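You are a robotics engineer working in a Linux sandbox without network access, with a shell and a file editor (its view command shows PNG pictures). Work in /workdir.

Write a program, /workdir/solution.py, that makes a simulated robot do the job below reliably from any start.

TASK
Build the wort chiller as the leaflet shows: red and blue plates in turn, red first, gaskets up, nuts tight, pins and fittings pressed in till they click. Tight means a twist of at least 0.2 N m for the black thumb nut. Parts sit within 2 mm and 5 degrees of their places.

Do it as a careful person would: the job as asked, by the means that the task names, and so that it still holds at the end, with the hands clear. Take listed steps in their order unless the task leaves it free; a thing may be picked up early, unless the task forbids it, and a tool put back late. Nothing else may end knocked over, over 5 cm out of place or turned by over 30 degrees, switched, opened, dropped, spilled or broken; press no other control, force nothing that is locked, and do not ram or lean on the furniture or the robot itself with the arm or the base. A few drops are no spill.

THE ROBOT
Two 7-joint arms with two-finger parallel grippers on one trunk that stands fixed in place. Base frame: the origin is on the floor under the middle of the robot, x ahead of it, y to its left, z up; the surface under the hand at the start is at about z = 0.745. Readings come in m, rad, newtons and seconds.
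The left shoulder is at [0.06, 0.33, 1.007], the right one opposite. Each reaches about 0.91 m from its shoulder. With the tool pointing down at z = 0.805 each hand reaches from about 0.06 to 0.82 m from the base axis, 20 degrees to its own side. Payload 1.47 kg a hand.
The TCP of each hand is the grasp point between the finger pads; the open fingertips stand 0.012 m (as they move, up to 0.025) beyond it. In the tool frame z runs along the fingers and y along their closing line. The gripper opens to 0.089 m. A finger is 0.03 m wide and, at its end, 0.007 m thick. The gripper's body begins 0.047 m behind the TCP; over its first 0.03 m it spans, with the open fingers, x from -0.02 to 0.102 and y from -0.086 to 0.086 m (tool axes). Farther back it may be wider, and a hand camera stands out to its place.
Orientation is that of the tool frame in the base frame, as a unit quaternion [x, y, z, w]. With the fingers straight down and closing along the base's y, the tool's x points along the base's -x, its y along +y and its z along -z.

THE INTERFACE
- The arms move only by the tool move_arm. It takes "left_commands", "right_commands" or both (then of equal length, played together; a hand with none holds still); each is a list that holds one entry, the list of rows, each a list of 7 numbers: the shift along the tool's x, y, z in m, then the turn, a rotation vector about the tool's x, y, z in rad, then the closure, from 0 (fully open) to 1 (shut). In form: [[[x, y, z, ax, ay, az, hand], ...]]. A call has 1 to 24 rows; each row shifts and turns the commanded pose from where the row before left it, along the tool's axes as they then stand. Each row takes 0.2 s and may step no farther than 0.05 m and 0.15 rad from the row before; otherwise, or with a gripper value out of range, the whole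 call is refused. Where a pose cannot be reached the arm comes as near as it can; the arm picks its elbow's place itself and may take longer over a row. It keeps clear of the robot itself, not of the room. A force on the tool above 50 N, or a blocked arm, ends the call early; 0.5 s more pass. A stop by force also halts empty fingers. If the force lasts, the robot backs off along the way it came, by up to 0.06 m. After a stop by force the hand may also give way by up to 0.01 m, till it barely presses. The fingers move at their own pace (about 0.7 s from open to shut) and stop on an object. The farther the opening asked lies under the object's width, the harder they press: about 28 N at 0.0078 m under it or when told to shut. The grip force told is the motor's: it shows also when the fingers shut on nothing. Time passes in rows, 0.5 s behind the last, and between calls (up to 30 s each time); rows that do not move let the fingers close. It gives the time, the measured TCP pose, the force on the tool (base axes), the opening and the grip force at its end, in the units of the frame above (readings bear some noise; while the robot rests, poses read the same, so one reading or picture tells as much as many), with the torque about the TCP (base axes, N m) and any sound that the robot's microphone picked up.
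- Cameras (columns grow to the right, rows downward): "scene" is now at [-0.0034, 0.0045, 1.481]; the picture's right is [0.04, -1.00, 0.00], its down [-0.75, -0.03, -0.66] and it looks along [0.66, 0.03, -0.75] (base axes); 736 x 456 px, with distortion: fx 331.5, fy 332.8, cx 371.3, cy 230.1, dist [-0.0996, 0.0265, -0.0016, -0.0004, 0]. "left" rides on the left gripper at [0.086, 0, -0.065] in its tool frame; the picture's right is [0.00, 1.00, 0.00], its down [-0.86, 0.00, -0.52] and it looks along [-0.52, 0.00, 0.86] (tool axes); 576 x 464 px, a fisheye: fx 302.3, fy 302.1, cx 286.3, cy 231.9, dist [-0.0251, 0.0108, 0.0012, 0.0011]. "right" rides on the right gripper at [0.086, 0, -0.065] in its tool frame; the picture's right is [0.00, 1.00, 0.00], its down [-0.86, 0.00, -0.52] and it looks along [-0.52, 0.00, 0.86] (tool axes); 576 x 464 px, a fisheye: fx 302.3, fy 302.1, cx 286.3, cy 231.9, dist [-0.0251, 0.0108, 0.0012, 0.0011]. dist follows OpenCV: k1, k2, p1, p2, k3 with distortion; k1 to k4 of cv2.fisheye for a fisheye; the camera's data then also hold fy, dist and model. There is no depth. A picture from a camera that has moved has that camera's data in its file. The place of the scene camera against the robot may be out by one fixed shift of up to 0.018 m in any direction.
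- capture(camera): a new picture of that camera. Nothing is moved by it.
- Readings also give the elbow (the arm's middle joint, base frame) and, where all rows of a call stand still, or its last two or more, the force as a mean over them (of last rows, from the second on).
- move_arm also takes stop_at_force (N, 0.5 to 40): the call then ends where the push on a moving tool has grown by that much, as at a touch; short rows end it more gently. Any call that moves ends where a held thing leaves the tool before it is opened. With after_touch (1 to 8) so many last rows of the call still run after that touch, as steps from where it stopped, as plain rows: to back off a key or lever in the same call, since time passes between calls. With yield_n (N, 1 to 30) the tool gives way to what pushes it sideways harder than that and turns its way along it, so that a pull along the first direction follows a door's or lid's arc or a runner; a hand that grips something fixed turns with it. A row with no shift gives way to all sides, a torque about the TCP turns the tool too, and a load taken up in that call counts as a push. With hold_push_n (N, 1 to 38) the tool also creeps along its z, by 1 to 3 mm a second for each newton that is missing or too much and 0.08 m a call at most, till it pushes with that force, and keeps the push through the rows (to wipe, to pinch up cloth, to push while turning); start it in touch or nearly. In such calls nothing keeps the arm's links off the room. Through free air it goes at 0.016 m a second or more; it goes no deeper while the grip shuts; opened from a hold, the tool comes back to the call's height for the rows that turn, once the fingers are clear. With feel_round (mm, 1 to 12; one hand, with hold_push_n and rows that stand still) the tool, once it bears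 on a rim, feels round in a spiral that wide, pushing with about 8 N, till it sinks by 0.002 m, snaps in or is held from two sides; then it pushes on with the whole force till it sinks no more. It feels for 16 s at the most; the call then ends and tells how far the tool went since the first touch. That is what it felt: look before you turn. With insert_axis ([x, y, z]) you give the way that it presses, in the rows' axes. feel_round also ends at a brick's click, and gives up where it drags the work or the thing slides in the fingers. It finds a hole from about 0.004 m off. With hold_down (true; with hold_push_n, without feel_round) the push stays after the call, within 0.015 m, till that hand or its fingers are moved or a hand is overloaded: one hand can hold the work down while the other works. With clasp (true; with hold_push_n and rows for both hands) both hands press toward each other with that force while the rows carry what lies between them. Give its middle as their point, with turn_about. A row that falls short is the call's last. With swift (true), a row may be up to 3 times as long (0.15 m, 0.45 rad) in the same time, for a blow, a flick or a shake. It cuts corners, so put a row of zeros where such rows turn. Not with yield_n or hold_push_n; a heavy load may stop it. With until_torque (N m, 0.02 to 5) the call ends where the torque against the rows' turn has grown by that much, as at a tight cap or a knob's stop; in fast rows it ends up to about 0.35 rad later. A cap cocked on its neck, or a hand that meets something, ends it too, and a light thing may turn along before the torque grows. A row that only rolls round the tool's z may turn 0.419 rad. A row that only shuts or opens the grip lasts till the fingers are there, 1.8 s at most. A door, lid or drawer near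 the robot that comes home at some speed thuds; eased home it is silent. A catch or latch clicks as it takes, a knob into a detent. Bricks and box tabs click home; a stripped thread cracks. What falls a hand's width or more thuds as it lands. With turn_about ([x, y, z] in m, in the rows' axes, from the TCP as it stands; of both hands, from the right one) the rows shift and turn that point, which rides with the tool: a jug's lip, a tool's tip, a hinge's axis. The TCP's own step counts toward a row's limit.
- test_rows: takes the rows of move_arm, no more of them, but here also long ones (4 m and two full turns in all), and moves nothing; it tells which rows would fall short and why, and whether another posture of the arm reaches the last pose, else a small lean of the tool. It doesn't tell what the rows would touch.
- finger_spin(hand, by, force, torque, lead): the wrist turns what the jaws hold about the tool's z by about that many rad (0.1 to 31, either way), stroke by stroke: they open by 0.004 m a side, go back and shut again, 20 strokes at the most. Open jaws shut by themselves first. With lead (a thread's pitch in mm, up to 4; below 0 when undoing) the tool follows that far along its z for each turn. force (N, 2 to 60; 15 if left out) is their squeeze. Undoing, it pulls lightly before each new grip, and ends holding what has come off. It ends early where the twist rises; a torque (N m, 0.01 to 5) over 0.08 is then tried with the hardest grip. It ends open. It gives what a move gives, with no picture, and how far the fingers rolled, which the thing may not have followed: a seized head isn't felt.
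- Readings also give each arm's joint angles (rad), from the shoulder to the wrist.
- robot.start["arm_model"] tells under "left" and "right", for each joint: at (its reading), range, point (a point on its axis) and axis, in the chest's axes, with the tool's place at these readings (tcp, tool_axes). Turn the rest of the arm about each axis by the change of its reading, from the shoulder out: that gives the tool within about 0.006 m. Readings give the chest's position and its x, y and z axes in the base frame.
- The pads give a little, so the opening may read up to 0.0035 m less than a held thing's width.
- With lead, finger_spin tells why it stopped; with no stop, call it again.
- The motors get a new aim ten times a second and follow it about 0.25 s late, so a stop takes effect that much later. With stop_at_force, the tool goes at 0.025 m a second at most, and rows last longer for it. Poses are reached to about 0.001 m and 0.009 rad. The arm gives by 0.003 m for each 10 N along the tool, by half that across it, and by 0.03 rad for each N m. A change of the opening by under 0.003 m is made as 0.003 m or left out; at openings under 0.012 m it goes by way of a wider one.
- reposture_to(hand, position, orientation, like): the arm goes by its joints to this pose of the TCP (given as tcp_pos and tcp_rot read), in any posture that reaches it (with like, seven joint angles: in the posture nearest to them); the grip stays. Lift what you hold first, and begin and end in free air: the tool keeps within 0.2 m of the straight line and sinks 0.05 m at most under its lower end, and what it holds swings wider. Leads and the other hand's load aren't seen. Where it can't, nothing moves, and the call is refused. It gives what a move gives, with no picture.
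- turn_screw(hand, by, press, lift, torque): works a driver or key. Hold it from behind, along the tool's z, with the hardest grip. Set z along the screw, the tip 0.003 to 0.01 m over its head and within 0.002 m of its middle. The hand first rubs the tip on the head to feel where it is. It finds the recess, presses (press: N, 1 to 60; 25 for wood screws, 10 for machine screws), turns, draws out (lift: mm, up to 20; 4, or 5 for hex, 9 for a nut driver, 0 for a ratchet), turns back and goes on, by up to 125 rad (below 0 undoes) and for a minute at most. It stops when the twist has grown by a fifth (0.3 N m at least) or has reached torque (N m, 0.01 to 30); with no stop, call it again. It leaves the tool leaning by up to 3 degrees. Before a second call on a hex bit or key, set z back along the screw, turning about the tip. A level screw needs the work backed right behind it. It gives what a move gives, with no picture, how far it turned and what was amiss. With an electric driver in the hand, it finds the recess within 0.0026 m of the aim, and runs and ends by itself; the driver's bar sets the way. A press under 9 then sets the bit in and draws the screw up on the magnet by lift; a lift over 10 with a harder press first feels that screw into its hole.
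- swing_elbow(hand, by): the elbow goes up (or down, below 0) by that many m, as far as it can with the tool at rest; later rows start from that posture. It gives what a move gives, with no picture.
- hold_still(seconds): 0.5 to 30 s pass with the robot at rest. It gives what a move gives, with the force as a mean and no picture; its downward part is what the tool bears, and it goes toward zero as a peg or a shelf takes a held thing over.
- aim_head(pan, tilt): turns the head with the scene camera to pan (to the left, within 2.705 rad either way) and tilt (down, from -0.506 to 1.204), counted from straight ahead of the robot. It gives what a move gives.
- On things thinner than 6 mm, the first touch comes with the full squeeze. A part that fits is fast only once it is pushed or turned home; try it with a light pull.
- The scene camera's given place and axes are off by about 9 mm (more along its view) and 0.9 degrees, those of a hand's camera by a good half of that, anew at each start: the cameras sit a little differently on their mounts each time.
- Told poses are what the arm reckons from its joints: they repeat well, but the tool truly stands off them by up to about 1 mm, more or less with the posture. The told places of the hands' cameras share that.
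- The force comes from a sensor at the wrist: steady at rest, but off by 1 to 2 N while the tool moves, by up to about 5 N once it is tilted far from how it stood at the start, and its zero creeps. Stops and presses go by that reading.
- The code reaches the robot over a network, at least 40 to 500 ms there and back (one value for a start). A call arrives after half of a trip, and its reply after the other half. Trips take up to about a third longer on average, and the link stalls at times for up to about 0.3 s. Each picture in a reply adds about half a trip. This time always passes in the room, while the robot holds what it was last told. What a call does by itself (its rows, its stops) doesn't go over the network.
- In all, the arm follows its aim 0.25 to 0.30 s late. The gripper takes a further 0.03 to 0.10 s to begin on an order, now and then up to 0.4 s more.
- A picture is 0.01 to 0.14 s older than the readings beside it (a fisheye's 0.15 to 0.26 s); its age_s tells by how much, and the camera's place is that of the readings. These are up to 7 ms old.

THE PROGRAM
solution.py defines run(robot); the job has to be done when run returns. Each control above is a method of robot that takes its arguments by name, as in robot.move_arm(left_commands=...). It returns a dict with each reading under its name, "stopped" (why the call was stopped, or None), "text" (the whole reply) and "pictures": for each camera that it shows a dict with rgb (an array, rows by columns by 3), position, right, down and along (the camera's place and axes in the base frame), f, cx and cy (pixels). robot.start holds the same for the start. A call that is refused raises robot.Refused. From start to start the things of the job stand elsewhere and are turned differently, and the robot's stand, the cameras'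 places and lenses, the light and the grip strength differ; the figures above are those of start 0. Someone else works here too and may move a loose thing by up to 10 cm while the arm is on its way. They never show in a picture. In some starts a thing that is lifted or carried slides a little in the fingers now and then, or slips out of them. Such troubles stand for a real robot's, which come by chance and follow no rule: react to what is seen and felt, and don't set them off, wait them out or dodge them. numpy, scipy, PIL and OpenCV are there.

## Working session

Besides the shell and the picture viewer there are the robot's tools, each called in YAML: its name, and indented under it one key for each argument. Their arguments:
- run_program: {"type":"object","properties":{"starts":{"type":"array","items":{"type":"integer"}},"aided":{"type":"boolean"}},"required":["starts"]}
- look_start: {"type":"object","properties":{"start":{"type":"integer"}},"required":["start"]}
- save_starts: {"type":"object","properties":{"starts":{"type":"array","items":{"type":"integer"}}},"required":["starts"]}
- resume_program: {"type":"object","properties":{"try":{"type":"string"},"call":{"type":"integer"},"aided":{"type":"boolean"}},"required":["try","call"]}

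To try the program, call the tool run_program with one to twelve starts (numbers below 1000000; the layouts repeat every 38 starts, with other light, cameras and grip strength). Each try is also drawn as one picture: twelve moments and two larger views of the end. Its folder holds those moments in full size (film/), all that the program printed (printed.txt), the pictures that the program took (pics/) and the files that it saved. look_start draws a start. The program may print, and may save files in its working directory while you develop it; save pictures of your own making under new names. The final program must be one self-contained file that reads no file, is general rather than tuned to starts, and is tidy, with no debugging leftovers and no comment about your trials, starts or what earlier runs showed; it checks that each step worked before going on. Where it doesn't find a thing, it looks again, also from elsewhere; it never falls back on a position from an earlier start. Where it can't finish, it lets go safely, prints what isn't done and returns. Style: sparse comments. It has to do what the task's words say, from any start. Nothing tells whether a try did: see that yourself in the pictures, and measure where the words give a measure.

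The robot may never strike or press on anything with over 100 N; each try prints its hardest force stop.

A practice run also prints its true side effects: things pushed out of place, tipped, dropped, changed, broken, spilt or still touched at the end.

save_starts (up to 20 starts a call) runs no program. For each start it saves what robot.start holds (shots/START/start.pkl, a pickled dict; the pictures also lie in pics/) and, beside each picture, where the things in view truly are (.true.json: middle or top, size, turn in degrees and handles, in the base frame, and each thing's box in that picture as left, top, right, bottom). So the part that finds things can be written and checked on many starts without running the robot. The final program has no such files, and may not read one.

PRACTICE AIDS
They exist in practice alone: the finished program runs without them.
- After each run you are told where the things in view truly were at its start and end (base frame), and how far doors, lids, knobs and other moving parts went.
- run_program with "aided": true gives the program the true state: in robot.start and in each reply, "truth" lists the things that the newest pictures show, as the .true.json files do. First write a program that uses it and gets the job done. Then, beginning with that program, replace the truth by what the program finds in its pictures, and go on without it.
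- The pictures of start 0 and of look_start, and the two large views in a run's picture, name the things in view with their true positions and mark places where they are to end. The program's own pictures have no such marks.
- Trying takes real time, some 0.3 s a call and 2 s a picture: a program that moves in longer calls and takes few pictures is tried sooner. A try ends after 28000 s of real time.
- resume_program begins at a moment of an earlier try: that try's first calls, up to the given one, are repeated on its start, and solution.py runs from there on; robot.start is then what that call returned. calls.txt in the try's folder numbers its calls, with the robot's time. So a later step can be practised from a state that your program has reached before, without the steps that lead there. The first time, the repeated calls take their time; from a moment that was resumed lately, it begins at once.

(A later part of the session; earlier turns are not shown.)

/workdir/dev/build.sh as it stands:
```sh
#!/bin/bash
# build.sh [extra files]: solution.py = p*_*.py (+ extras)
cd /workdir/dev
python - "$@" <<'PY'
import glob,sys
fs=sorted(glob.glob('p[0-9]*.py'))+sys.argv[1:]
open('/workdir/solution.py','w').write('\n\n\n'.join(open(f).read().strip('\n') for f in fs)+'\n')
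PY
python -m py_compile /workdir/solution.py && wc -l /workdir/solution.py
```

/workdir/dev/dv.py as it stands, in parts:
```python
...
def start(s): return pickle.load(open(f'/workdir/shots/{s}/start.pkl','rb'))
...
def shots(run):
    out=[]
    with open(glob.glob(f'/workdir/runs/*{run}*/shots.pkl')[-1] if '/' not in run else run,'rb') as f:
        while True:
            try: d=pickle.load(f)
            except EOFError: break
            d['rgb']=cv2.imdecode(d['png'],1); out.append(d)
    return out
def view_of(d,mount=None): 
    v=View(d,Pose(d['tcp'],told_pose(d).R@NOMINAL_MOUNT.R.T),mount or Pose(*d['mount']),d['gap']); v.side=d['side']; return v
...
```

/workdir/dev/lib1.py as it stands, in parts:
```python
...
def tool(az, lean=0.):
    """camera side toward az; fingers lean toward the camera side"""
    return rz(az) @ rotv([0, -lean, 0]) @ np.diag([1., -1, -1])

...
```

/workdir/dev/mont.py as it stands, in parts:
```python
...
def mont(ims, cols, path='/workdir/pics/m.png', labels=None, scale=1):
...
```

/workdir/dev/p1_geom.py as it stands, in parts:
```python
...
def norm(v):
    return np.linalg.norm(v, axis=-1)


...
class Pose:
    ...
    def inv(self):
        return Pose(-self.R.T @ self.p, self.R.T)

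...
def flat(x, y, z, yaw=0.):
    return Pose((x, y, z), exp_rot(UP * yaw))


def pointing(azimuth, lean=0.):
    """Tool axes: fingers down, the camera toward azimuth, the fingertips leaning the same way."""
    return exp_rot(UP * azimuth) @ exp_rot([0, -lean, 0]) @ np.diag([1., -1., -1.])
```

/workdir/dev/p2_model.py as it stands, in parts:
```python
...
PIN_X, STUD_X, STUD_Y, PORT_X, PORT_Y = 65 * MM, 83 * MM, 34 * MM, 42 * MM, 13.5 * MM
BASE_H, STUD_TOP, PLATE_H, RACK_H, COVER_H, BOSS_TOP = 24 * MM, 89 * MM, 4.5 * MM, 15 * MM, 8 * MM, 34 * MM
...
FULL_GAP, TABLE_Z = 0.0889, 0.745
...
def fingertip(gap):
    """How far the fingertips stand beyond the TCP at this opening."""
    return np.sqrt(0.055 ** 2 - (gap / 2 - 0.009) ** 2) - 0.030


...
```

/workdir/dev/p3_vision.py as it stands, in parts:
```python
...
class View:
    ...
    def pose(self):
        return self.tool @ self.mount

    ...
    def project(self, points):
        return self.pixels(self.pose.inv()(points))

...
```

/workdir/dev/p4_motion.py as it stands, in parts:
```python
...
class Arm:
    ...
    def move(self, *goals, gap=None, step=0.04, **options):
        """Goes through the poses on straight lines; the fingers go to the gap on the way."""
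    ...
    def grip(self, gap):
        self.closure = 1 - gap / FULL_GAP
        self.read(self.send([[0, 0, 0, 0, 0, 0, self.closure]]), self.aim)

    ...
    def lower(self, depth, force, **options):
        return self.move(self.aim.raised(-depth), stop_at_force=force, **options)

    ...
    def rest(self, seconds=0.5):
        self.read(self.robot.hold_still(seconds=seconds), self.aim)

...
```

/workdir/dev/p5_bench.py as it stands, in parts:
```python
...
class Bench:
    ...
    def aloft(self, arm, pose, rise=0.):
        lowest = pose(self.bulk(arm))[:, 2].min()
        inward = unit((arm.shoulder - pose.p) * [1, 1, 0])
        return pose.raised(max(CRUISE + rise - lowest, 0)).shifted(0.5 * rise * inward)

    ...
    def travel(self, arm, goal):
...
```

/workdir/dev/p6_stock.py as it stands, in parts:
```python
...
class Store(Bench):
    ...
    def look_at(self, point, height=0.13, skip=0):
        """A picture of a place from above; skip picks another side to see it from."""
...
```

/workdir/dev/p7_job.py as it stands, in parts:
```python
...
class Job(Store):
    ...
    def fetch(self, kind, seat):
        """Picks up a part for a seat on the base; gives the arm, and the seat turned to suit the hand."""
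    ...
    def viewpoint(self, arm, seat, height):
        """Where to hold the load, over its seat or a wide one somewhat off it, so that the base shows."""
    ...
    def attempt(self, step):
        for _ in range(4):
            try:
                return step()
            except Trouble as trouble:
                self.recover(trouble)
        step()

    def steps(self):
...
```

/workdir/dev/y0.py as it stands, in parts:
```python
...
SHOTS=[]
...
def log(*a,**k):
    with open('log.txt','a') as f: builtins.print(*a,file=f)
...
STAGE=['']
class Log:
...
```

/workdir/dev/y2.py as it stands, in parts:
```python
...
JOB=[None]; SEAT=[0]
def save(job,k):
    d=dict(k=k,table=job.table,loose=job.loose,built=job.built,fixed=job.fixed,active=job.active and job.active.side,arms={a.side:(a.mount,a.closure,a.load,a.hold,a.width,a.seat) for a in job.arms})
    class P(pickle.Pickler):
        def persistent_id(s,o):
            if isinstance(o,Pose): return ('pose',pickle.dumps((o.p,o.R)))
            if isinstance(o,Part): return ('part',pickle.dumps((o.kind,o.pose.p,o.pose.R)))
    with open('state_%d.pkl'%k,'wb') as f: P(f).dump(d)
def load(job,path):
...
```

View /workdir/runs/019_start155/film.png

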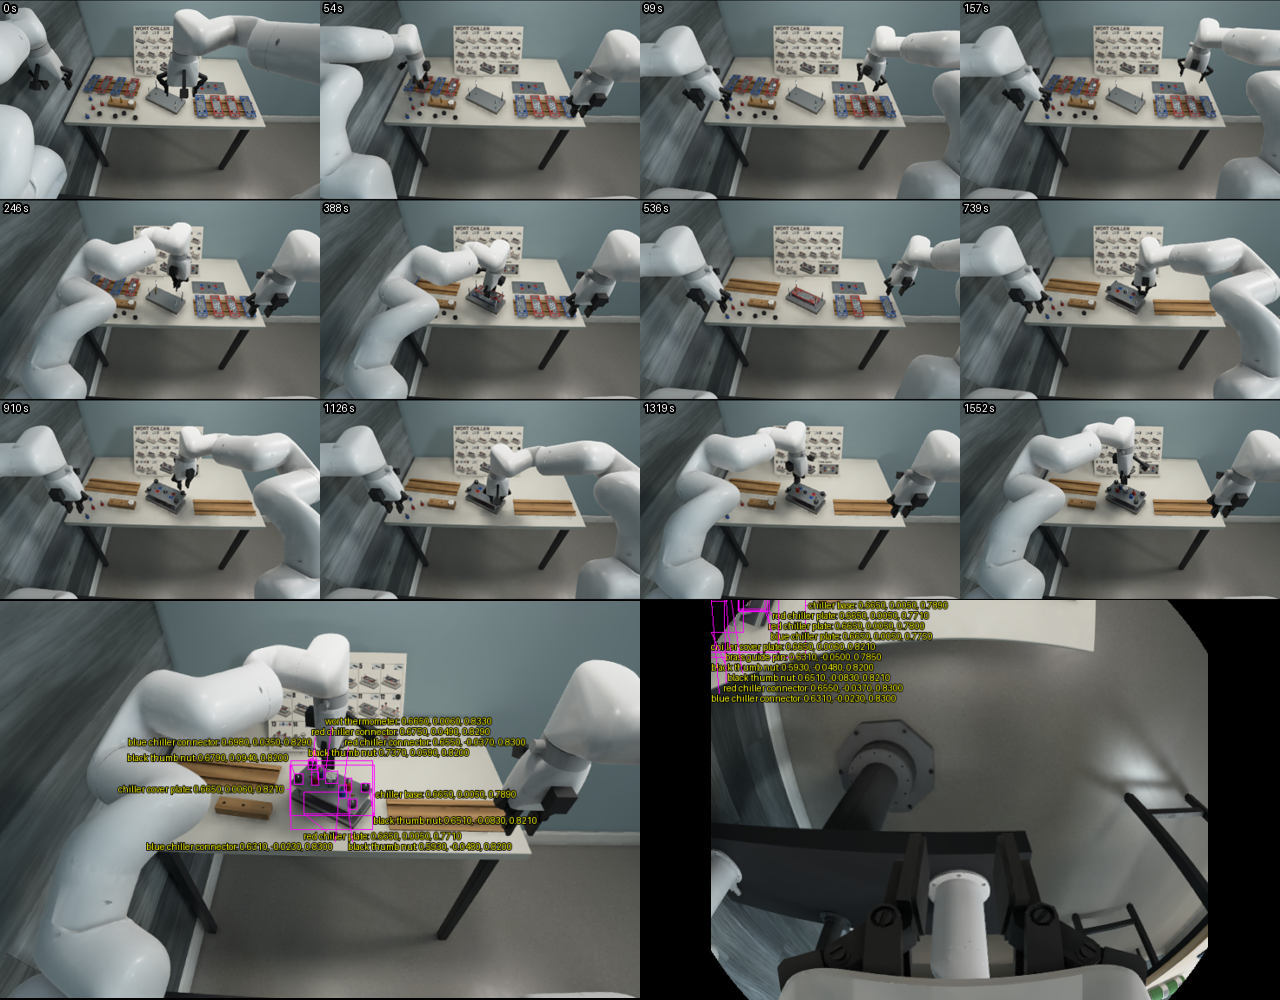

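```bash
cd /workdir/runs; sed -n '/== 12/,$p' 019_start155/log.txt | grep -v "fit base\|plan\|take\|load:" | sed 's/stopped in row/row/; s/(right hand)//; s/(left hand)//; s/the torque against the turn grew by as much as was asked.*/TORQUE/' | cut -c1-230 | grep -v "q1.00\|q0.9" | head -150
```

```text
== 12 putting on a nut call 483 t 662
   #501 move_arm >> row 1 : FORCE
   lower 4: left -0.1 F[1.1 0.7 0.8] gap 23.9
   release: off [-0.2 -0.9 -0.1] F[1.1 0.7 0.8]
   fit nut v[100] q0.88 p[0.6792 0.0932 0.8174] d[-0.3 -0.3  0.2] dyaw-0.0 tilt0.1
== 13 putting on a nut call 505 t 691
   #523 move_arm >> row 1 : FORCE
   lower 4: left 13.6 F[-1.  -0.1  1.3] gap 23.2
   press: 115.1(0,0,0.5) 115.0(-2,-1,4.8) 114.8(-4,-2,9.4) 114.4(-0,0,0.2)
   #534 move_arm >> row 1 : FORCE
   lower 4: left 13.8 F[-0.7  0.2  1.2] gap 23.2
   press: 115.4(-0,0,0.5) 115.3(-2,-1,4.9) 115.2(-3,-0,9.2) 115.1(-1,-0,2.6)
   #539 move_arm >> the right tool went since the first touch: [-0.0014, -0.0004, -0.0148] | row 1 : it sank and bears again, or is held from two sides; the commanded pose is now the measured one
   release: off [-1.5 -0.3 -0.8] F[0.2 0.8 0.9]
   fit nut v[105] q0.62 p[ 0.6503 -0.0829  0.8178] d[-0.3 -0.4  0.1] dyaw-0.0 tilt0.2
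== 14 putting on a nut call 543 t 742
   #561 move_arm >> row 1 : FORCE
   lower 4: left -0.6 F[1.1 1.  0.8] gap 23.2
   release: off [-0.8 -0.1 -0.6] F[1.1 1.  0.8]
   fit nut v[109] q0.46 p[0.7371 0.0584 0.8172] d[-0.3 -0.3 -0.2] dyaw-0.0 tilt0.1
== 15 putting on a nut call 565 t 770
   #582 move_arm >> row 1 : FORCE
   lower 4: left 13.3 F[0.4 1.5 0.6] gap 23.9
   press: 115.0(0,2,0.4) 115.0(-1,3,4.4) 114.7(-2,3,9.0) 114.6(1,2,1.9)
   #593 move_arm >> row 1 : FORCE
   lower 4: left 13.0 F[ 0.9  1.5 -0.1] gap 23.9
   press: 114.8(1,1,0.1) 114.7(-1,3,4.5) 105.9(2,0,-0.9) 106.4(1,1,0.2)
   release: off [-1.3  0.6  5.1] F[1.3 1.  0.2]
   fit nut v[114] q0.71 p[ 0.5921 -0.047   0.8163] d[-0.3 -0.1 -0.8] dyaw-0.0 tilt0.1
== 16 tightening the nuts call 601 t 814
   roll 5.70: q7 -2.63 p[0.6787 0.0938 0.8409] F[ 1.9  1.3 -1.7] tw -0.03 gap 23.7
   roll 5.70: q7 -2.83 p[0.6785 0.0942 0.8407] F[ 2.   1.  -1.9] tw -0.02 gap 23.7
   roll 5.70: q7 -2.85 p[0.6784 0.0943 0.8403] F[1.7 0.8 0.1] tw -0.02 gap 23.2
   roll 5.70: q7 -2.85 p[0.6789 0.0939 0.8414] F[ 5.9 -0.1 -2.5] tw 0.01 gap 23.2
   roll 5.70: q7 -2.85 p[0.6788 0.0942 0.8413] F[ 1.8  1.2 -1.8] tw 0.00 gap 23.7
   roll 5.70: q7 -2.85 p[0.6783 0.0945 0.8416] F[ 1.   3.3 -1.5] tw -0.02 gap 23.7
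   #622 move_arm >> row 16 : the torque grew by the amount asked; the commanded pose is now the measured one
   roll 5.70: q7 -2.71 p[0.6787 0.094  0.8418] F[1.4 1.2 0.1] tw -0.10 gap 23.9
   roll 0.14: q7 -2.84 p[0.6787 0.0942 0.8418] F[0.6 1.3 0.4] tw 0.14 gap 23.9
   #625 move_arm >> row 4 : the torque grew by the amount asked; the commanded pose is now the measured one
   roll 5.70: q7 2.22 p[0.6787 0.0955 0.8415] F[-0.4  3.6  1.4] tw -0.13 gap 23.7
   roll 0.80: q7 1.49 p[0.6792 0.0943 0.8415] F[1.7 0.7 0.4] tw 0.17 gap 23.9
   tightened (1, 1) True t 902
   roll 5.70: q7 2.63 p[ 0.6495 -0.0838  0.8418] F[ 0.5 -2.5  0.8] tw 0.03 gap 23.7
   roll 5.70: q7 2.84 p[ 0.6495 -0.0835  0.8432] F[-0.1 -2.   0.5] tw 0.04 gap 23.7
   roll 5.70: q7 2.84 p[ 0.6496 -0.0835  0.8431] F[-0.1 -2.2  0.4] tw 0.04 gap 23.9
   roll 5.70: q7 2.85 p[ 0.6498 -0.0832  0.8429] F[-0.3 -2.4  0.6] tw 0.05 gap 23.9
   roll 5.70: q7 2.85 p[ 0.6497 -0.0836  0.843 ] F[ 0.1 -2.4  0.7] tw 0.06 gap 23.9
   roll 5.70: q7 2.85 p[ 0.6507 -0.0828  0.8433] F[ 3.6 -0.3  0.8] tw 0.09 gap 23.2
   #652 move_arm >> row 4 : the torque grew by the amount asked; the commanded pose is now the measured one
   roll 5.70: q7 -1.86 p[ 0.6499 -0.0823  0.8438] F[-0.5 -0.1  0.7] tw -0.08 gap 23.2
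   roll 0.80: q7 -1.12 p[ 0.6508 -0.082   0.8437] F[1.2 0.5 0.8] tw 0.13 gap 23.2
   tightened (-1, -1) True t 976
   roll 5.70: q7 -2.67 p[0.7353 0.0594 0.8448] F[0.7 1.  0. ] tw -0.06 gap 23.7
   roll 5.70: q7 -2.83 p[0.7345 0.0596 0.8468] F[0.6 1.5 1.8] tw -0.06 gap 23.2
   roll 5.70: q7 -2.86 p[0.7345 0.0598 0.8447] F[1.4 1.2 0.4] tw -0.05 gap 23.2
   roll 5.70: q7 -2.84 p[0.7342 0.0598 0.8453] F[1.3 1.4 0.3] tw -0.05 gap 23.2
   roll 5.70: q7 -2.87 p[0.7346 0.0596 0.8459] F[0.6 1.4 2.4] tw -0.06 gap 23.2
   roll 5.70: q7 -2.84 p[0.7342 0.0596 0.8447] F[0.7 1.3 1.9] tw -0.06 gap 23.2
   #679 move_arm >> row 12 : the torque grew by the amount asked; the commanded pose is now the measured one
   roll 5.70: q7 -1.47 p[0.7342 0.0594 0.8449] F[ 2.  -0.4  0.5] tw -0.11 gap 23.9
   roll 1.38: q7 -2.77 p[0.7344 0.0598 0.8454] F[0.8 0.9 2.1] tw 0.05 gap 23.9
   #682 move_arm >> row 3 : the torque grew by the amount asked; the commanded pose is now the measured one
   roll 5.70: q7 2.43 p[0.7342 0.0598 0.8448] F[1.2 1.8 0.2] tw -0.17 gap 23.7
   roll 0.80: q7 1.69 p[0.7345 0.0608 0.8451] F[1.9 2.3 1. ] tw 0.03 gap 23.9
   tightened (1, -1) True t 1062
   roll 5.70: q7 2.63 p[ 0.5929 -0.0475  0.8413] F[3.9 2.1 0.6] tw 0.00 gap 23.2
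   roll 5.70: q7 2.83 p[ 0.5926 -0.0476  0.841 ] F[0.9 1.4 0.7] tw 0.00 gap 23.7
   roll 5.70: q7 2.85 p[ 0.5923 -0.0477  0.8406] F[1.  1.  0.5] tw 0.00 gap 23.7
   roll 5.70: q7 2.85 p[ 0.5924 -0.0477  0.8415] F[0.1 1.6 0.6] tw 0.02 gap 23.7
   roll 5.70: q7 2.85 p[ 0.5923 -0.0478  0.8418] F[1.2 1.  0.8] tw 0.00 gap 23.2
   roll 5.70: q7 2.85 p[ 0.5923 -0.0478  0.8419] F[1.  0.8 0.7] tw 0.02 gap 23.7
   #709 move_arm >> row 7 : the torque grew by the amount asked; the commanded pose is now the measured one
   roll 5.70: q7 -0.75 p[ 0.5927 -0.0476  0.8421] F[-1.8 -0.4  1.5] tw -0.14 gap 23.2
   roll 3.60: q7 2.58 p[ 0.5929 -0.0473  0.8421] F[0.1 0.7 0.9] tw 0.16 gap 23.9
   #712 move_arm >> row 3 : the torque grew by the amount asked; the commanded pose is now the measured one
   roll 5.70: q7 -2.39 p[ 0.5929 -0.0475  0.842 ] F[0.1 0.6 0.5] tw -0.34 gap 23.2
   roll 0.80: q7 -1.67 p[ 0.5929 -0.0478  0.8418] F[-1.4 -0.3  1.2] tw 0.22 gap 23.2
   tightened (-1, 1) True t 1151
   #727 move_arm >> row 4 : the torque grew by the amount asked; the commanded pose is now the measured one
   roll 5.70: q7 2.31 p[0.6788 0.0945 0.8412] F[1.2 1.9 0.3] tw -0.07 gap 23.2
   roll 0.80: q7 1.58 p[0.6796 0.0954 0.8411] F[5.3 1.6 0.3] tw 0.27 gap 23.9
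   tightened (1, 1) False t 1173
   #742 move_arm >> row 8 : the torque grew by the amount asked; the commanded pose is now the measured one
   roll 5.70: q7 -0.78 p[ 0.6508 -0.0833  0.8415] F[-2.3 -0.4  2.2] tw -0.14 gap 23.2
   roll 3.63: q7 2.56 p[ 0.6513 -0.0824  0.8422] F[0.  0.7 0.6] tw 0.24 gap 23.9
   #745 move_arm >> row 3 : the torque grew by the amount asked; the commanded pose is now the measured one
   roll 5.70: q7 -2.41 p[ 0.651  -0.0831  0.842 ] F[ 0.1 -0.2  0.8] tw -0.16 gap 23.7
   roll 0.80: q7 -1.67 p[ 0.6508 -0.0834  0.8419] F[0.3 0.4 0.8] tw 0.16 gap 23.9
   tightened (-1, -1) True t 1203
   #760 move_arm >> row 3 : the torque grew by the amount asked; the commanded pose is now the measured one
   roll 5.70: q7 2.62 p[0.7341 0.0597 0.8448] F[0.8 1.6 1. ] tw -0.16 gap 23.2
   roll 0.80: q7 1.88 p[0.7342 0.0599 0.8456] F[0.4 1.2 0.6] tw 0.14 gap 24.4
   tightened (1, -1) False t 1224
   #775 move_arm >> row 3 : the torque grew by the amount asked; the commanded pose is now the measured one
   roll 5.70: q7 -2.50 p[ 0.5922 -0.0475  0.8417] F[-1.6  0.3  1.5] tw -0.19 gap 23.2
   roll 0.80: q7 -1.77 p[ 0.5925 -0.0474  0.8417] F[-0.7  0.9  1.6] tw 0.05 gap 23.9
   tightened (-1, 1) False t 1246
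   #790 move_arm >> row 3 : the torque grew by the amount asked; the commanded pose is now the measured one
   roll 5.70: q7 2.62 p[0.6791 0.0941 0.8409] F[1.2 0.6 0.4] tw -0.24 gap 23.7
   roll 0.80: q7 1.90 p[0.6793 0.0945 0.8408] F[1.6 0.9 0.2] tw 0.10 gap 23.7
   tightened (1, 1) False t 1268
== 17 a red fitting call 795 t 1268
   fit red fitting v[133] q0.81 p[0.5975 0.3946 0.745 ] d[-0.   0.1 -0.1] dyaw-0.0 tilt0.1
   fit red fitting v[134] q0.86 p[0.5972 0.3946 0.7447] d[-0.3  0.  -0.3] dyaw-0.0 tilt0.1
   #813 move_arm >> row 1 : FORCE
   lower 5: left 9.9 F[0.2 1.  0.1] gap 17.9
   press: 110.0(1,1,0.0) 108.5(-1,2,2.8) 107.5(0,1,5.5) 106.8(1,1,8.2) 106.8(0,1,2.2)
   press: 106.8(1,1,2.6) 106.8(1,1,7.1) 104.7(3,0,7.6) 104.5(0,1,11.7) 104.0(1,1,14.6) 103.5(1,1,17.2) 103.5(0,2,3.8)
   release: off [-0.2 -0.4  4.4] F[0.4 1.5 3.8]
   fit red fitting v[136] q0.89 p[0.6744 0.0488 0.8133] d[-0.8  0.3  1.4] dyaw0.0 tilt0.1
   #832 move_arm >> row 1 : FORCE
   lower 4: left [0.675  0.0484 0.8751] F[ 1.   1.3 -0.2] gap 0.0
   #840 move_arm >> heard: snap
   press: 130.1(1,1,0.3) 130.1(-1,2,5.1) 129.7(-1,1,8.1) 129.5(1,1,11.0) 129.5(0,1,15.0) 129.4(0,1,18.4) 128.7(0,1,21.8) 125.1(-0,2,21.8)* 125.2(-1,2,2.9)*
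== 18 a red fitting call 842 t 1334
   fit red fitting v[137] q0.85 p[0.6255 0.3527 0.744 ] d[-0.   0.1 -0.2] dyaw-0.0 tilt0.1
   fit red fitting v[138] q0.85 p[0.6253 0.3528 0.7438] d[-0.2  0.1 -0.2] dyaw0.0 tilt0.1
   #858 move_arm >> left hand out of reach, approached as far as the arm can: row 1 (row 1: the arm is stretched; short by 0.009 m and 0.052 rad)
   lower 5: left 7.6 F[1.9 1.4 2.8] gap 17.7
   press: 110.1(2,1,2.5) 110.1(2,0,6.5) 108.7(0,-1,0.3)
   #871 move_arm >> heard: snap
   press: 108.7(0,-1,0.5) 107.1(-1,-1,2.3) 106.0(0,-2,4.8) 103.5(2,-2,5.1) 103.1(2,-3,8.1) 102.3(0,-2,11.6) 98.4(2,-3,11.0)* 98.4(4,-2,0.6)*
   release: off [-3.4  0.8 -4.2] F[ 3.9 -2.5  0.6]
   fit red fitting v[140] q0.86 p[ 0.6538 -0.0371  0.8103] d[-0.3  0.  -1.5] dyaw0.0 tilt0.1
== 19 a blue fitting call 876 t 1377
   fit blue fitting v[141] q0.86 p[0.5365 0.4075 0.7453] d[-0.1  0.  -0.1] dyaw-0.0 tilt0.1
   fit blue fitting v[142] q0.84 p[0.5364 0.4078 0.745 ] d[-0.2  0.3 -0.3] dyaw-0.0 tilt0.1
   #894 move_arm >> row 1 : FORCE
   lower 5: left 6.1 F[ 2.5  0.3 -3.4] gap 17.7
   press: 105.7(1,1,-4.9) 106.0(-0,2,2.6) 105.4(0,1,4.2) 104.6(1,1,7.6) 104.1(-1,2,11.0) 103.8(3,0,12.1) 102.7(0,2,16.8) 102.7(1,1,-1.6)
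   release: off [0.3 0.  4. ] F[ 1.2  0.7 -1.6]
   fit blue fitting v[144] q0.78 p[0.6968 0.0347 0.8136] d[-0.9  0.1  1.6] dyaw-0.0 tilt0.0
   #909 move_arm >> row 1 : FORCE
   lower 4: left [0.6985 0.0336 0.8742] F[ 1.2  1.1 -0.2] gap 0.0
   #916 move_arm >> heard: snap
   press: 129.2(1,1,0.0) 129.2(0,2,3.5) 129.1(1,1,7.3) 129.1(1,1,10.6) 128.9(1,1,14.3) 128.8(1,1,17.4) 125.1(2,1,17.3)* 125.2(2,1,2.7)*
== 20 a blue fitting call 918 t 1435
   fit blue fitting v[145] q0.85 p[0.6633 0.43   0.7441] d[-0.1  0.  -0.1] dyaw0.0 tilt0.1
   fit blue fitting v[146] q0.87 p[0.6629 0.4302 0.744 ] d[-0.4  0.1 -0.1] dyaw-0.0 tilt0.1
   #938 move_arm >> row 1 : FORCE
   lower 5: left 10.9 F[0.8 1.5 0.2] gap 17.9
   press: 110.1(2,1,-0.4) 110.1(-0,2,3.7) 110.1(-1,2,7.7) 110.0(1,1,-0.2)
   #951 move_arm >> row 1 : FORCE
   lower 5: left 9.5 F[ 0.1  1.4 -0.1] gap 17.9
   press: 109.7(2,1,-0.5) 109.6(0,2,3.5) 109.6(-1,2,7.7) 109.5(-1,2,0.9)
   #956 move_arm >> the left tool went since the first touch: [-0.0011, 0.0002, -0.0052] | row 1 : it sank and bears again, or is held from two sides; the commanded pose is now the measured one
   press: 104.1(1,1,-0.1) 104.1(-2,3,5.1) 104.1(-2,3,7.9) 104.1(-1,2,11.9) 104.0(-1,3,15.2) 104.0(-0,2,2.3)
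   release: off [ 0.2 -0.3  4.7] F[-0.4  2.3  2.3]
   #969 move_arm >> row 1 : FORCE
```

```bash
cd /workdir/runs; sed -n '/== 20/,$p' 019_start155/log.txt | tail -22 | cut -c1-260; echo; echo "### 163"; sed -n '/== 17/,$p' 019_start163/log.txt | grep -v "^  File\|^    [a-z]" | cut -c1-220 | head -50; for s in 163 177; do echo "## $s";  grep "tightened" 019_start$s/log.txt | tr '\n' ' '; sed -n '/== 12/,/== 16/p' 019_start$s/log.txt | grep "lower\|press\|release\|went" | cut -c1-170; done; grep -c . 019_start155/calls.txt; sed -n '/== 0/,/== 1 /p' 019_start155/log.txt | head -30 | cut -c1-200
```

```text
   press: 104.1(1,1,-0.1) 104.1(-2,3,5.1) 104.1(-2,3,7.9) 104.1(-1,2,11.9) 104.0(-1,3,15.2) 104.0(-0,2,2.3)
   release: off [ 0.2 -0.3  4.7] F[-0.4  2.3  2.3]
   fit blue fitting v[149] q0.97 p[ 0.6308 -0.0231  0.8133] d[-0.5 -0.   1.2] dyaw0.0 tilt0.2
   fit base+ v[149] q0.91 p[0.6648 0.0056 0.744 ] d[ 0.2 -0.3 -1. ] dyaw-0.0 tilt0.0
   #969 move_arm >> stopped in row 1 (left hand): FORCE
   lower 4: left [ 0.6323 -0.0238  0.8764] F[1.1 1.1 0.2] gap 0.0
   #975 move_arm >> heard: snap
   press: 131.5(1,1,-0.2) 131.4(0,2,3.3) 131.3(0,1,7.7) 130.6(1,1,10.2) 129.8(0,2,12.8) 125.7(0,2,12.7)* 125.7(1,1,1.5)*
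== 21 the thermometer call 977 t 1513
   plan left thermometer [0.6202 0.1863 0.7728] lean 0 cant 0
   fit thermometer v[150] q0.89 p[0.6205 0.1868 0.7726] d[ 0.   0.  -0.1] dyaw0.0 tilt0.1
   fit thermometer v[151] q0.94 p[0.6205 0.187  0.7728] d[-0.   0.1  0.1] dyaw-0.0 tilt0.1
   take True gap 31.3 F[ 1.4  0.8 -0.6]
   load: slide [ 0.4 -0.1 -3.9] tilt 0.9
   fit base+ v[152] q0.86 p[0.6651 0.006  0.7439] d[ 0.3  0.4 -1.1] dyaw-0.1 tilt0.0
   #994 move_arm >> stopped in row 1 (left hand): FORCE
   lower 5: left 10.1 F[ 2.3 -0.1 -3.8] gap 31.3
   #1002 move_arm >> heard: snap
   press: 135.2(1,1,-4.1) 135.2(-0,2,1.9) 131.2(-0,2,2.1) 130.3(0,1,4.0) 129.3(1,1,6.8) 128.8(2,0,9.2) 128.0(1,1,12.5) 122.7(4,-1,9.4)* 122.7(2,0,-1.8)*
   release: off [-0.5 -0.2 -0.9] F[ 1.7  0.4 -1.8]
   fit thermometer v[153] q0.85 p[0.6649 0.0057 0.8391] d[-0.3 -0.2 -0.8] dyaw0.0 tilt0.0
   fit base+ v[153] q0.89 p[0.6651 0.006  0.7438] d[-0.  -0.1 -1.2] dyaw-0.1 tilt0.0

### 163
== 17 a red fitting call 673 t 1078
   plan right red fitting [ 0.7153 -0.1724  0.7442] lean 0 cant 0
   fit red fitting v[104] q0.83 p[ 0.7143 -0.1725  0.7439] d[-0.1  0.  -0.1] dyaw0.0 tilt0.0
   fit red fitting v[105] q0.85 p[ 0.7145 -0.1722  0.7438] d[ 0.3  0.2 -0.2] dyaw-0.0 tilt0.0
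   take True gap 17.6 F[-0.7 -0.6 -1. ]
   TROUBLE Loose('the red fitting has slid in the hand') at [ 0.4789 -0.44    0.8837]
   plan right red fitting [ 0.7145 -0.1722  0.7438] lean 0 cant 0
   fit red fitting v[107] q0.87 p[ 0.7175 -0.1738  0.7435] d[-0.   0.  -0.1] dyaw0.0 tilt0.0
   fit red fitting v[108] q0.80 p[ 0.717  -0.1735  0.7436] d[-0.5  0.3  0. ] dyaw0.0 tilt0.0
   take True gap 17.6 F[-0.1 -0.5 -1.1]
   TROUBLE Loose('the red fitting has slid in the hand') at [ 0.479  -0.4395  0.8838]
   plan right red fitting [ 0.717  -0.1735  0.7436] lean 0 cant 0
   fit red fitting v[110] q0.86 p[ 0.7187 -0.1749  0.7433] d[-0.   0.  -0.1] dyaw-0.0 tilt0.1
   fit red fitting v[111] q0.88 p[ 0.7184 -0.1747  0.7434] d[-0.3  0.2  0.1] dyaw0.0 tilt0.1
   take True gap 17.2 F[-0.1 -0.5 -1. ]
   TROUBLE Loose('the red fitting has slid in the hand') at [ 0.4785 -0.4401  0.883 ]
   plan right red fitting [ 0.7184 -0.1747  0.7434] lean 0 cant 0
   fit red fitting v[113] q0.83 p[ 0.7192 -0.1759  0.7433] d[ 0.   0.  -0.1] dyaw-0.0 tilt0.0
   fit red fitting v[114] q0.84 p[ 0.7187 -0.1757  0.7431] d[-0.5  0.2 -0.2] dyaw0.0 tilt0.0
   take True gap 17.2 F[-0.4 -0.4 -0.8]
   TROUBLE Loose('the red fitting has slid in the hand') at [ 0.4783 -0.4402  0.8837]
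   plan right red fitting [ 0.7187 -0.1757  0.7431] lean 0 cant 0
   fit red fitting v[116] q0.91 p[ 0.7202 -0.1787  0.7428] d[-0.   0.  -0.1] dyaw-0.0 tilt0.0
   fit red fitting v[117] q0.83 p[ 0.7201 -0.1785  0.7428] d[-0.2  0.2  0. ] dyaw0.0 tilt0.0
Traceback (most recent call last):
<run_path>.Slipped: the red fitting slipped out of the hand

## 163
   tightened (1, 1) True t 743    tightened (-1, -1) True t 818    tightened (1, -1) True t 897    tightened (-1, 1) True t 975    tightened (1, 1) False t 994    tightened (-1, -1) True t 1022    tightened (1, -1) False t 1040    tightened (-1, 1) False t 1060    tightened (1, 1) False t 1078    lower 4: left 13.4 F[-0.3 -0.2 -0.5] gap 23.2
   press: 116.3(-0,-0,-0.5) 116.1(-4,0,5.7) 115.9(-4,1,12.5) 115.7(-0,-0,-0.6)
   lower 4: left 12.2 F[-0.4 -0.1 -0.5] gap 23.2
   press: 115.4(-1,-0,-0.5) 115.4(-4,0,5.7) 115.3(-5,2,12.6) 115.1(-1,-0,-0.4)
   release: off [-0.6 -0.2 12.2] F[-0.6 -0.2 -0.4]
   lower 4: left 3.8 F[-0.1 -0.5 -1. ] gap 23.6
   release: off [-0.9 -0.1  3.8] F[-0.1 -0.5 -1. ]
   lower 4: left 13.2 F[-0.5 -0.4 -0.5] gap 23.2
   press: 115.9(-0,-0,-0.6) 115.7(-3,-0,4.7) 115.4(-6,-0,11.3) 115.2(-2,-0,1.7)
   release: off [-0.2 -0.4 12.7] F[-1.6 -0.4  1.7]
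   lower 4: left 13.9 F[-0.3 -0.7 -0.3] gap 23.6
   press: 116.2(-0,-1,0.0) 115.9(-3,0,5.0) 115.5(-4,1,10.4) 115.4(-1,-0,2.2)
   lower 4: left 13.9 F[ 0.1 -0.3 -0.5] gap 23.6
   press: 116.4(0,-0,-0.5) 116.4(-2,1,4.9) 116.5(-2,0,11.0) 116.5(-0,-0,1.6)
   #484 move_arm >> the right tool went since the first touch: [-0.0038, -0.0011, -0.0154] | stopped in row 1 (right hand): it sank and bears again, or is held from two s
   release: off [-2.  -2.  -1.3] F[ 0.6 -1.3  0.6]
## 177
   tightened (1, 1) True t 712    tightened (-1, -1) True t 795    tightened (1, -1) True t 877    tightened (-1, 1) True t 960    tightened (1, 1) False t 979    tightened (-1, -1) False t 1000    tightened (1, -1) False t 1020    lower 4: left 13.8 F[-0.4 -0.1 -0.3] gap 24.0
   press: 115.9(-0,0,-0.3) 115.8(-3,1,4.2) 115.6(-4,2,9.5) 114.8(-1,0,-0.5)
   release: off [-0.1 -0.1 12.9] F[-0.8  0.2 -0.5]
   lower 4: left -0.4 F[ 0.6 -0.2  0.2] gap 23.5
   release: off [ 0.4 -0.8 -0.4] F[ 0.6 -0.2  0.2]
   lower 4: left 13.1 F[-1.1  0.3  0.1] gap 24.0
   press: 116.2(-0,0,-0.1) 116.2(-2,1,3.8) 116.0(-2,1,7.9) 115.9(-1,0,1.7)
   lower 4: left 14.0 F[-1.   0.2  1. ] gap 24.0
   press: 116.9(-0,0,-0.1) 116.8(-2,1,3.6) 116.5(-3,2,7.8) 116.0(-2,1,1.9)
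   #461 move_arm >> the left tool went since the first touch: [-0.0007, 0.0011, -0.014] | stopped in row 1 (left hand): it sank and bears again, or is held from two sides
   release: off [-0.6  1.5 -0.8] F[ 0.8 -0.3  0.6]
   lower 4: left 11.8 F[-0.1 -0.2  0. ] gap 23.2
   press: 117.9(-0,-0,-0.1) 117.7(-3,2,4.9) 117.5(-3,1,7.3) 117.5(-1,0,0.5)
   lower 4: left 12.9 F[-1.   0.1  0. ] gap 23.2
   press: 118.2(0,-0,0.0) 118.1(-2,1,3.8) 117.9(-2,1,7.5) 117.7(-3,1,1.2)
   #498 move_arm >> the left tool went since the first touch: [-0.0015, 0.0005, -0.0144] | stopped in row 1 (left hand): it sank and bears again, or is held from two side
   release: off [-0.4  0.2 -1.1] F[ 0.6 -0.9  0.2]
1007
== 0 finding the parts call 0 t 0
== 1 a guide pin call 120 t 188
```

```bash
cd /workdir/dev; cat t18.py; cat mont.py | head -20; cat > t24.py <<'EOF'
from dv import *
ims=[]
for run,idx in (('019_start163',[106,109,112]),('019_start155',[135,139,143]),):
    S=shots(run)
    for i in idx:
        v=view_of(S[i]); tr=[t for t in S[i]['truth'] if 'connector' in t['name']]
        t=min(tr,key=lambda t:norm(np.array(t['centre'])-v.tool.p)); print(i,{k:t[k] for k in t if k not in('name','box')}, 'in tool',v.tool.inv()(t['centre'])*1e3)
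        u=v.project(v.tool((0,0,0.012))).astype(int); im=(255*(v.data['rgb']/255.)**0.7).astype(np.uint8)[u[1]-80:u[1]+60,u[0]-70:u[0]+70]
        ims.append(cv2.resize(im,None,fx=3,fy=3,interpolation=cv2.INTER_CUBIC))
from PIL import Image
Image.fromarray(np.vstack([np.hstack(ims[:3]),np.hstack(ims[3:])])).save('/workdir/pics/m.png')
EOF
python t24.py
```

```text
from dv import *
import pickle
def loadst(path):
    class U(pickle.Unpickler):
        def persistent_load(s,i):
            a=pickle.loads(i[1]); return Pose(*a) if i[0]=='pose' else Part(a[0],Pose(*a[1:]))
    return U(open(path,'rb')).load()
if __name__=='__main__':
    for k in range(1,9):
        d=loadst(f'/workdir/runs/017_start79/state_{k}.pkl'); R=d['built'][0].pose.R; print(k,np.abs(R.T@R-np.eye(3)).max())
    S=shots('017_start85')
    for i in (27,29,30,31):
        print(i,S[i]['name'],S[i]['tcp'],[(t['name'][:9],t['centre'],t.get('yaw'),t.get('tilt')) for t in S[i]['truth'] if norm(np.array(t['centre'][:2])-[.66,.01])<.13 and 'cover' not in t['name']])
    mont([S[i]['rgb'] for i in (27,30,31)],3) if 0 else cv2.imwrite('/workdir/pics/m.png',np.hstack([S[i]['rgb'] for i in (27,30,31)])[...,::-1])
import cv2, numpy as np
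def mont(ims, cols, path='/workdir/pics/m.png', labels=None, scale=1):
    out=[]
    h=max(i.shape[0] for i in ims); w=max(i.shape[1] for i in ims)
    for k,im in enumerate(ims):
        if im.ndim==2: im=np.dstack([im]*3)
        c=np.zeros((h,w,3),np.uint8); c[:im.shape[0],:im.shape[1]]=np.clip(im,0,255)
        if scale!=1: c=cv2.resize(c,None,fx=scale,fy=scale,interpolation=cv2.INTER_CUBIC if scale>1 else cv2.INTER_AREA)
        if labels is not None: cv2.putText(c,str(labels[k]),(4,16),0,0.55,(255,255,0),2)
        out.append(c)
    while len(out)%cols: out.append(out[0]*0)
    cv2.imwrite(path,np.vstack([np.hstack(out[i:i+cols]) for i in range(0,len(out),cols)])[...,::-1])
from lib0 import project, rays, on_plane
def ortho(c, o, ex, ey, xr, yr, res=0.0002, grid=0.01):
    xs=np.arange(xr[0],xr[1],res); ys=np.arange(yr[1],yr[0],-res)
    X,Y=np.meshgrid(xs,ys)
    P=np.asarray(o)+X[...,None]*np.asarray(ex)+Y[...,None]*np.asarray(ey)
    uv=project(c,P.reshape(-1,3)).reshape(*X.shape,2).astype(np.float32)
    im=cv2.remap(np.ascontiguousarray(c['rgb']),uv[...,0],uv[...,1],cv2.INTER_CUBIC)
    if grid:Traceback (most recent call last):
  File "/workdir/dev/t24.py", line 7, in <module>
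    t=min(tr,key=lambda t:norm(np.array(t['centre'])-v.tool.p)); print(i,{k:t[k] for k in t if k not in('name','box')}, 'in tool',v.tool.inv()(t['centre'])*1e3)
ValueError: min() iterable argument is empty
```

View /workdir/pics/m.png

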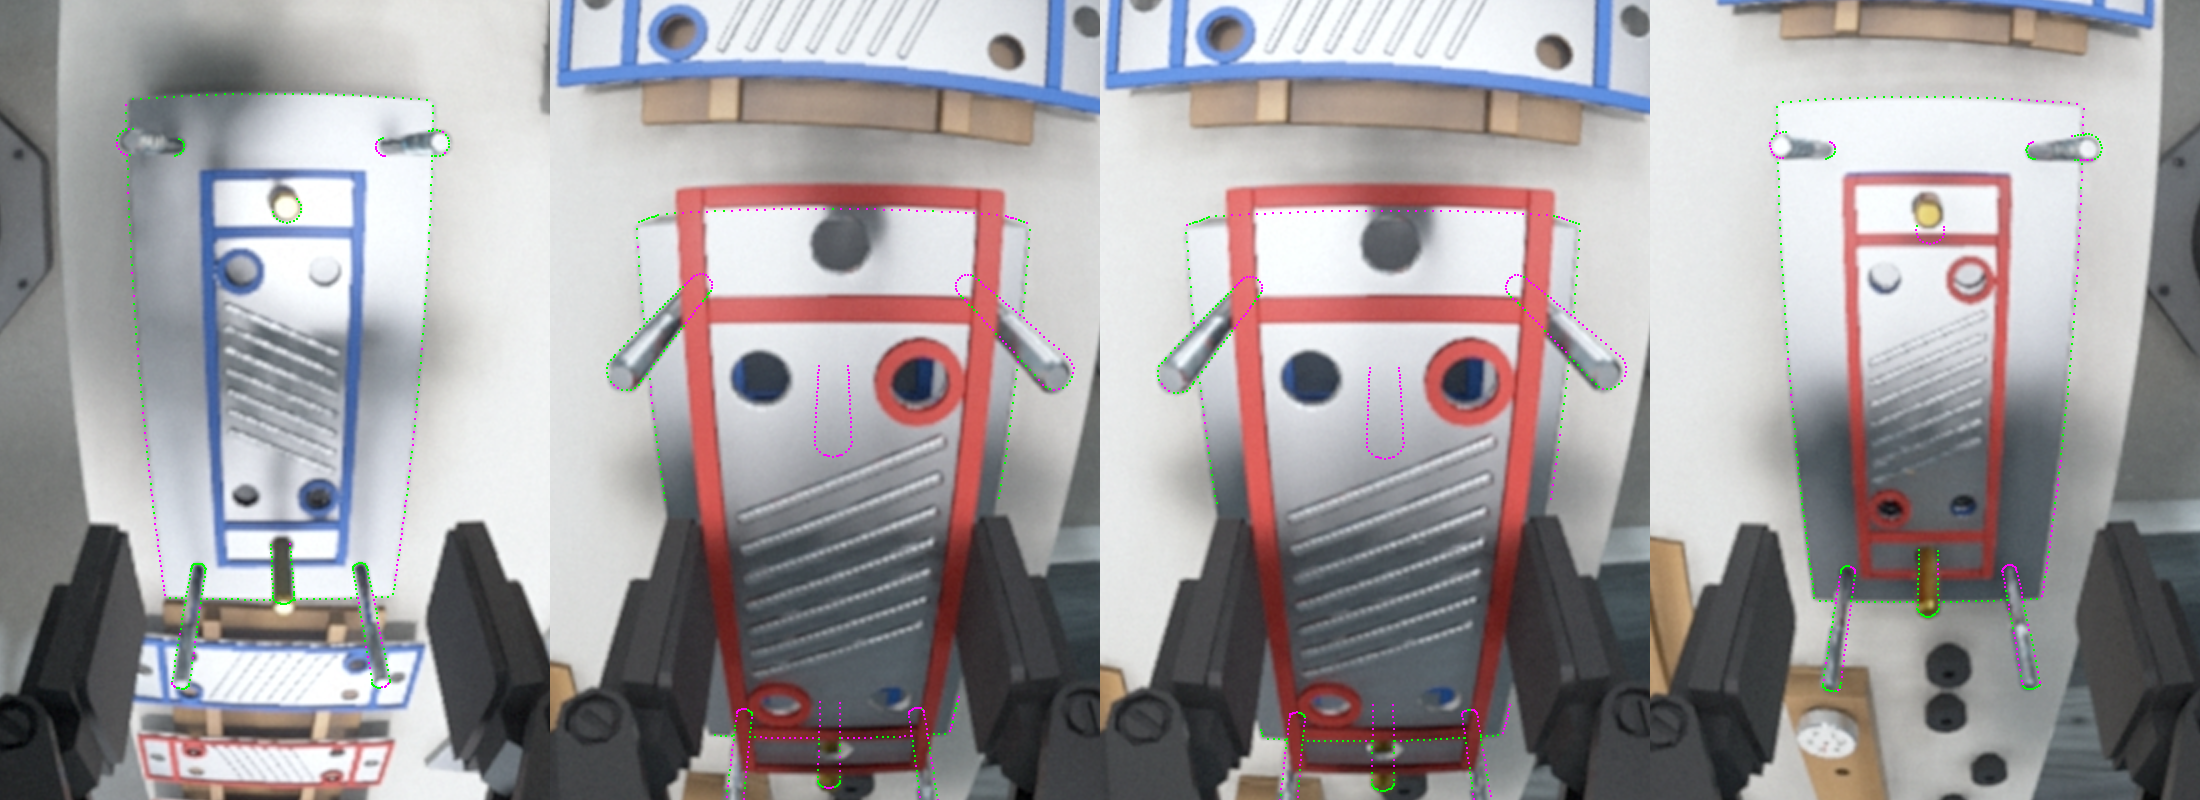

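```bash
cd /workdir/dev; cat > t24.py <<'EOF'
from dv import *
ims=[]
for run,idx in (('019_start163',[106,109,112]),('019_start155',[135,139,143]),):
    S=shots(run)
    for i in idx:
        v=view_of(S[i]); tr=[t for t in S[i]['truth'] if 'connector' in t['name']]
        for t in tr:
            if norm(np.array(t['centre'])-v.tool.p)<.05: print(i,{k:t[k] for k in t if k not in('name','box')}, 'in tool',v.tool.inv()(t['centre'])*1e3)
        u=v.project(v.tool((0,0,0.012))).astype(int); im=(255*(v.data['rgb']/255.)**0.7).astype(np.uint8)[u[1]-80:u[1]+60,u[0]-70:u[0]+70]
        ims.append(cv2.resize(im,None,fx=3,fy=3,interpolation=cv2.INTER_CUBIC))
mont(ims,3)
EOF
python t24.py
```

```text
(no output)
```

View /workdir/pics/m.png

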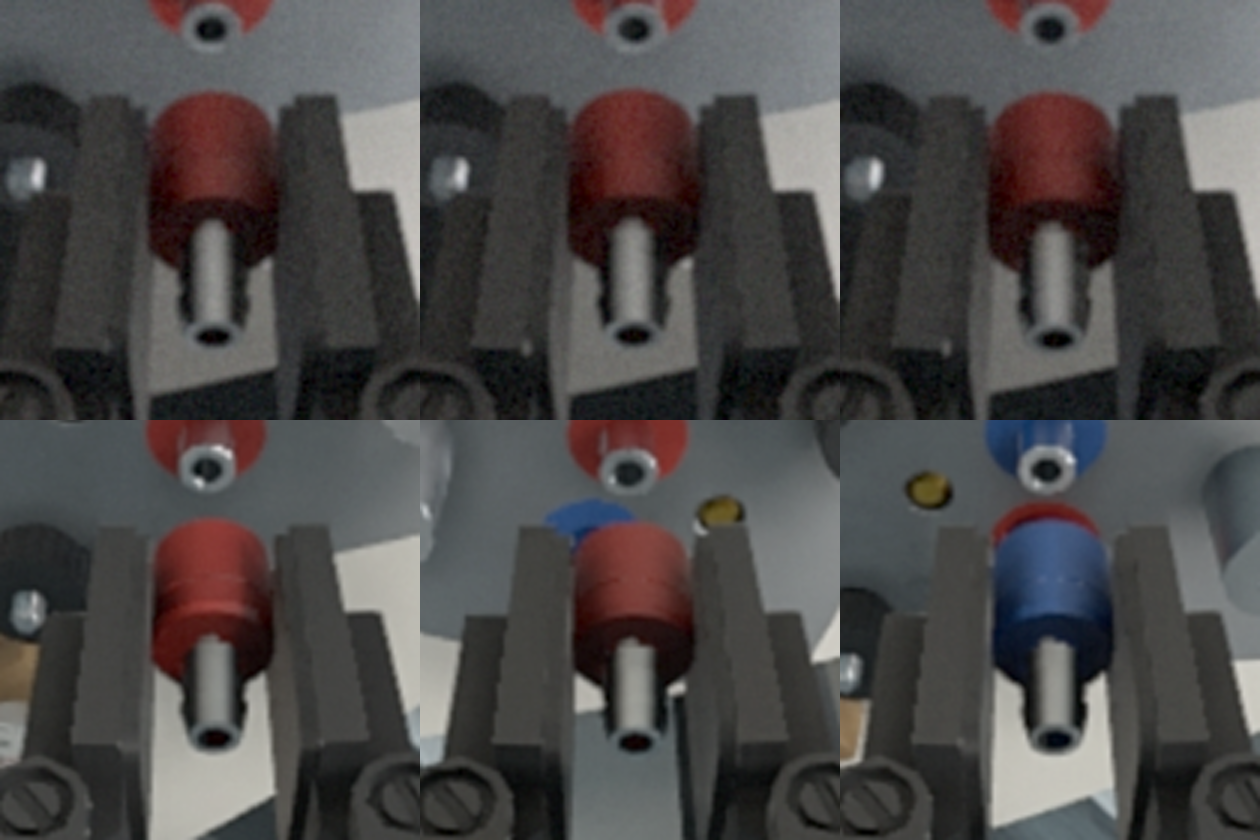

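```bash
cd /workdir/dev
cat > y5.py <<'EOF'
def run(robot):
    robot=Log(robot); job=JOB[0]=Job(robot); steps=list(job.steps()); seed=int(abs(robot.start['left_tcp_pos'][0])*1e4+abs(robot.start['right_tcp_pos'][1])*1e4); rng=np.random.default_rng(seed)
    def do(k):
        name,step=steps[k]; STAGE[0]='%d %s'%(k,name); log('==',STAGE[0],'call',robot.n,'t %.0f'%robot.t)
        try: job.attempt(step)
        except Exception as e: log(traceback.format_exc()); print(STAGE[0],repr(e))
    do(0); N=[100]
    arm=job.active
    for gap in (0.024,0.059):
        goal=job.table@Pose((-.25,-.08,0.04),pointing(0)); job.travel(arm,goal); arm.grip(gap); arm.lower(0.03,3); arm.rest(); log('touch gap',arm.gap,'tip z',arm.pose.p[2]-fingertip(arm.gap),arm.force); arm.lower(0.003,30); arm.rest(); log('  more: tip z',arm.pose.p[2]-fingertip(arm.gap),arm.force); arm.move(job.aloft(arm,arm.pose))
    def drop(kind,seat,lo,hi):
        N[0]+=1; STAGE[0]='drop %d %s'%(N[0],kind); log('==',STAGE[0]); job.lacking=lambda: []
        try:
            arm,seat=job.fetch(kind,seat); goal=job.viewpoint(arm,seat,STUD_TOP-seat.p[2]+0.022); f=rng.uniform(lo,hi)
            a=arm.aim; job.travel(arm,job.aloft(arm,Pose(a.p+f*(goal.p-a.p),goal.R if f>.5 else a.R)))
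            place=arm.load.pose.p; arm.load=None; arm.grip(arm.width+0.005); arm.grip(FULL_GAP); n0=len(SHOTS)
            for k in range(3): job.look_at(place,0.17,k)
            save(job,N[0]); log('DROP',N[0],kind,'f %.2f'%f,list(place.round(4)),n0,len(SHOTS))
            pickle.dump((N[0],kind,f,place,n0,len(SHOTS)),open('drops.pkl','ab'))
        except Exception as e:
            log(traceback.format_exc()); print(STAGE[0],repr(e))
            for a in job.arms:
                if a.load: a.load=None; a.grip(FULL_GAP)
    A=rng.random()<.6
    if A:
        for k in range(1,6): do(k)
    else:
        drop('pin',flat(PIN_X,0,.012),0,.7); drop('pin',flat(PIN_X,0,.012),.5,1)
    top=flat(0,0,0.07)
    drop('thermometer',top,0.1,.7)
    for k in range(3): drop('nut',flat(STUD_X,STUD_Y,.07),0,1)
    for kind in ('red fitting','blue fitting','blue fitting'): drop(kind,flat(PORT_X,PORT_Y,.07),0,.8)
    drop('blue plate',flat(0,0,.04),.85,1.0); drop('red plate',flat(0,0,.04),.4,.85); drop('blue plate',flat(0,0,.04),0.05,.5); drop('cover',flat(0,0,.06),.1,.8)
EOF
./build.sh y0.py y2.py y5.py && python dry.py 3 && grep "DROP\|touch\|Error" /tmp/dry/log.txt | cut -c1-200
```

```text
1531 /workdir/solution.pyTraceback (most recent call last):
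  File "/workdir/dev/dry.py", line 34, in <module>
    r=R(n); t0=time.time(); G['run'](r); print('moves',len(r.log),'short',[l for l in r.log if l[0]=='SHORT'][:5],'%.0fs'%(time.time()-t0))
                            ~~~~~~~~^^^
  File "solution.py", line 1508, in run
    goal=job.table@Pose((-.25,-.08,0.04),pointing(0)); job.travel(arm,goal); arm.grip(gap); arm.lower(0.03,3); arm.rest(); log('touch gap',arm.gap,'tip z',arm.pose.p[2]-fingertip(arm.gap),arm.force); arm.lower(0.003,30); arm.rest(); log('  more: tip z',arm.pose.p[2]-fingertip(arm.gap),arm.force); arm.move(job.aloft(arm,arm.pose))
                                                       ~~~~~~~~~~^^^^^^^^^^
  File "solution.py", line 846, in travel
    if not self.swing(arm, goal):
           ~~~~~~~~~~^^^^^^^^^^^
  File "solution.py", line 822, in swing
    start, end = self.aloft(arm, arm.aim, rise), self.aloft(arm, goal, rise)
                                 ^^^^^^^
AttributeError: 'NoneType' object has no attribute 'aim'
```

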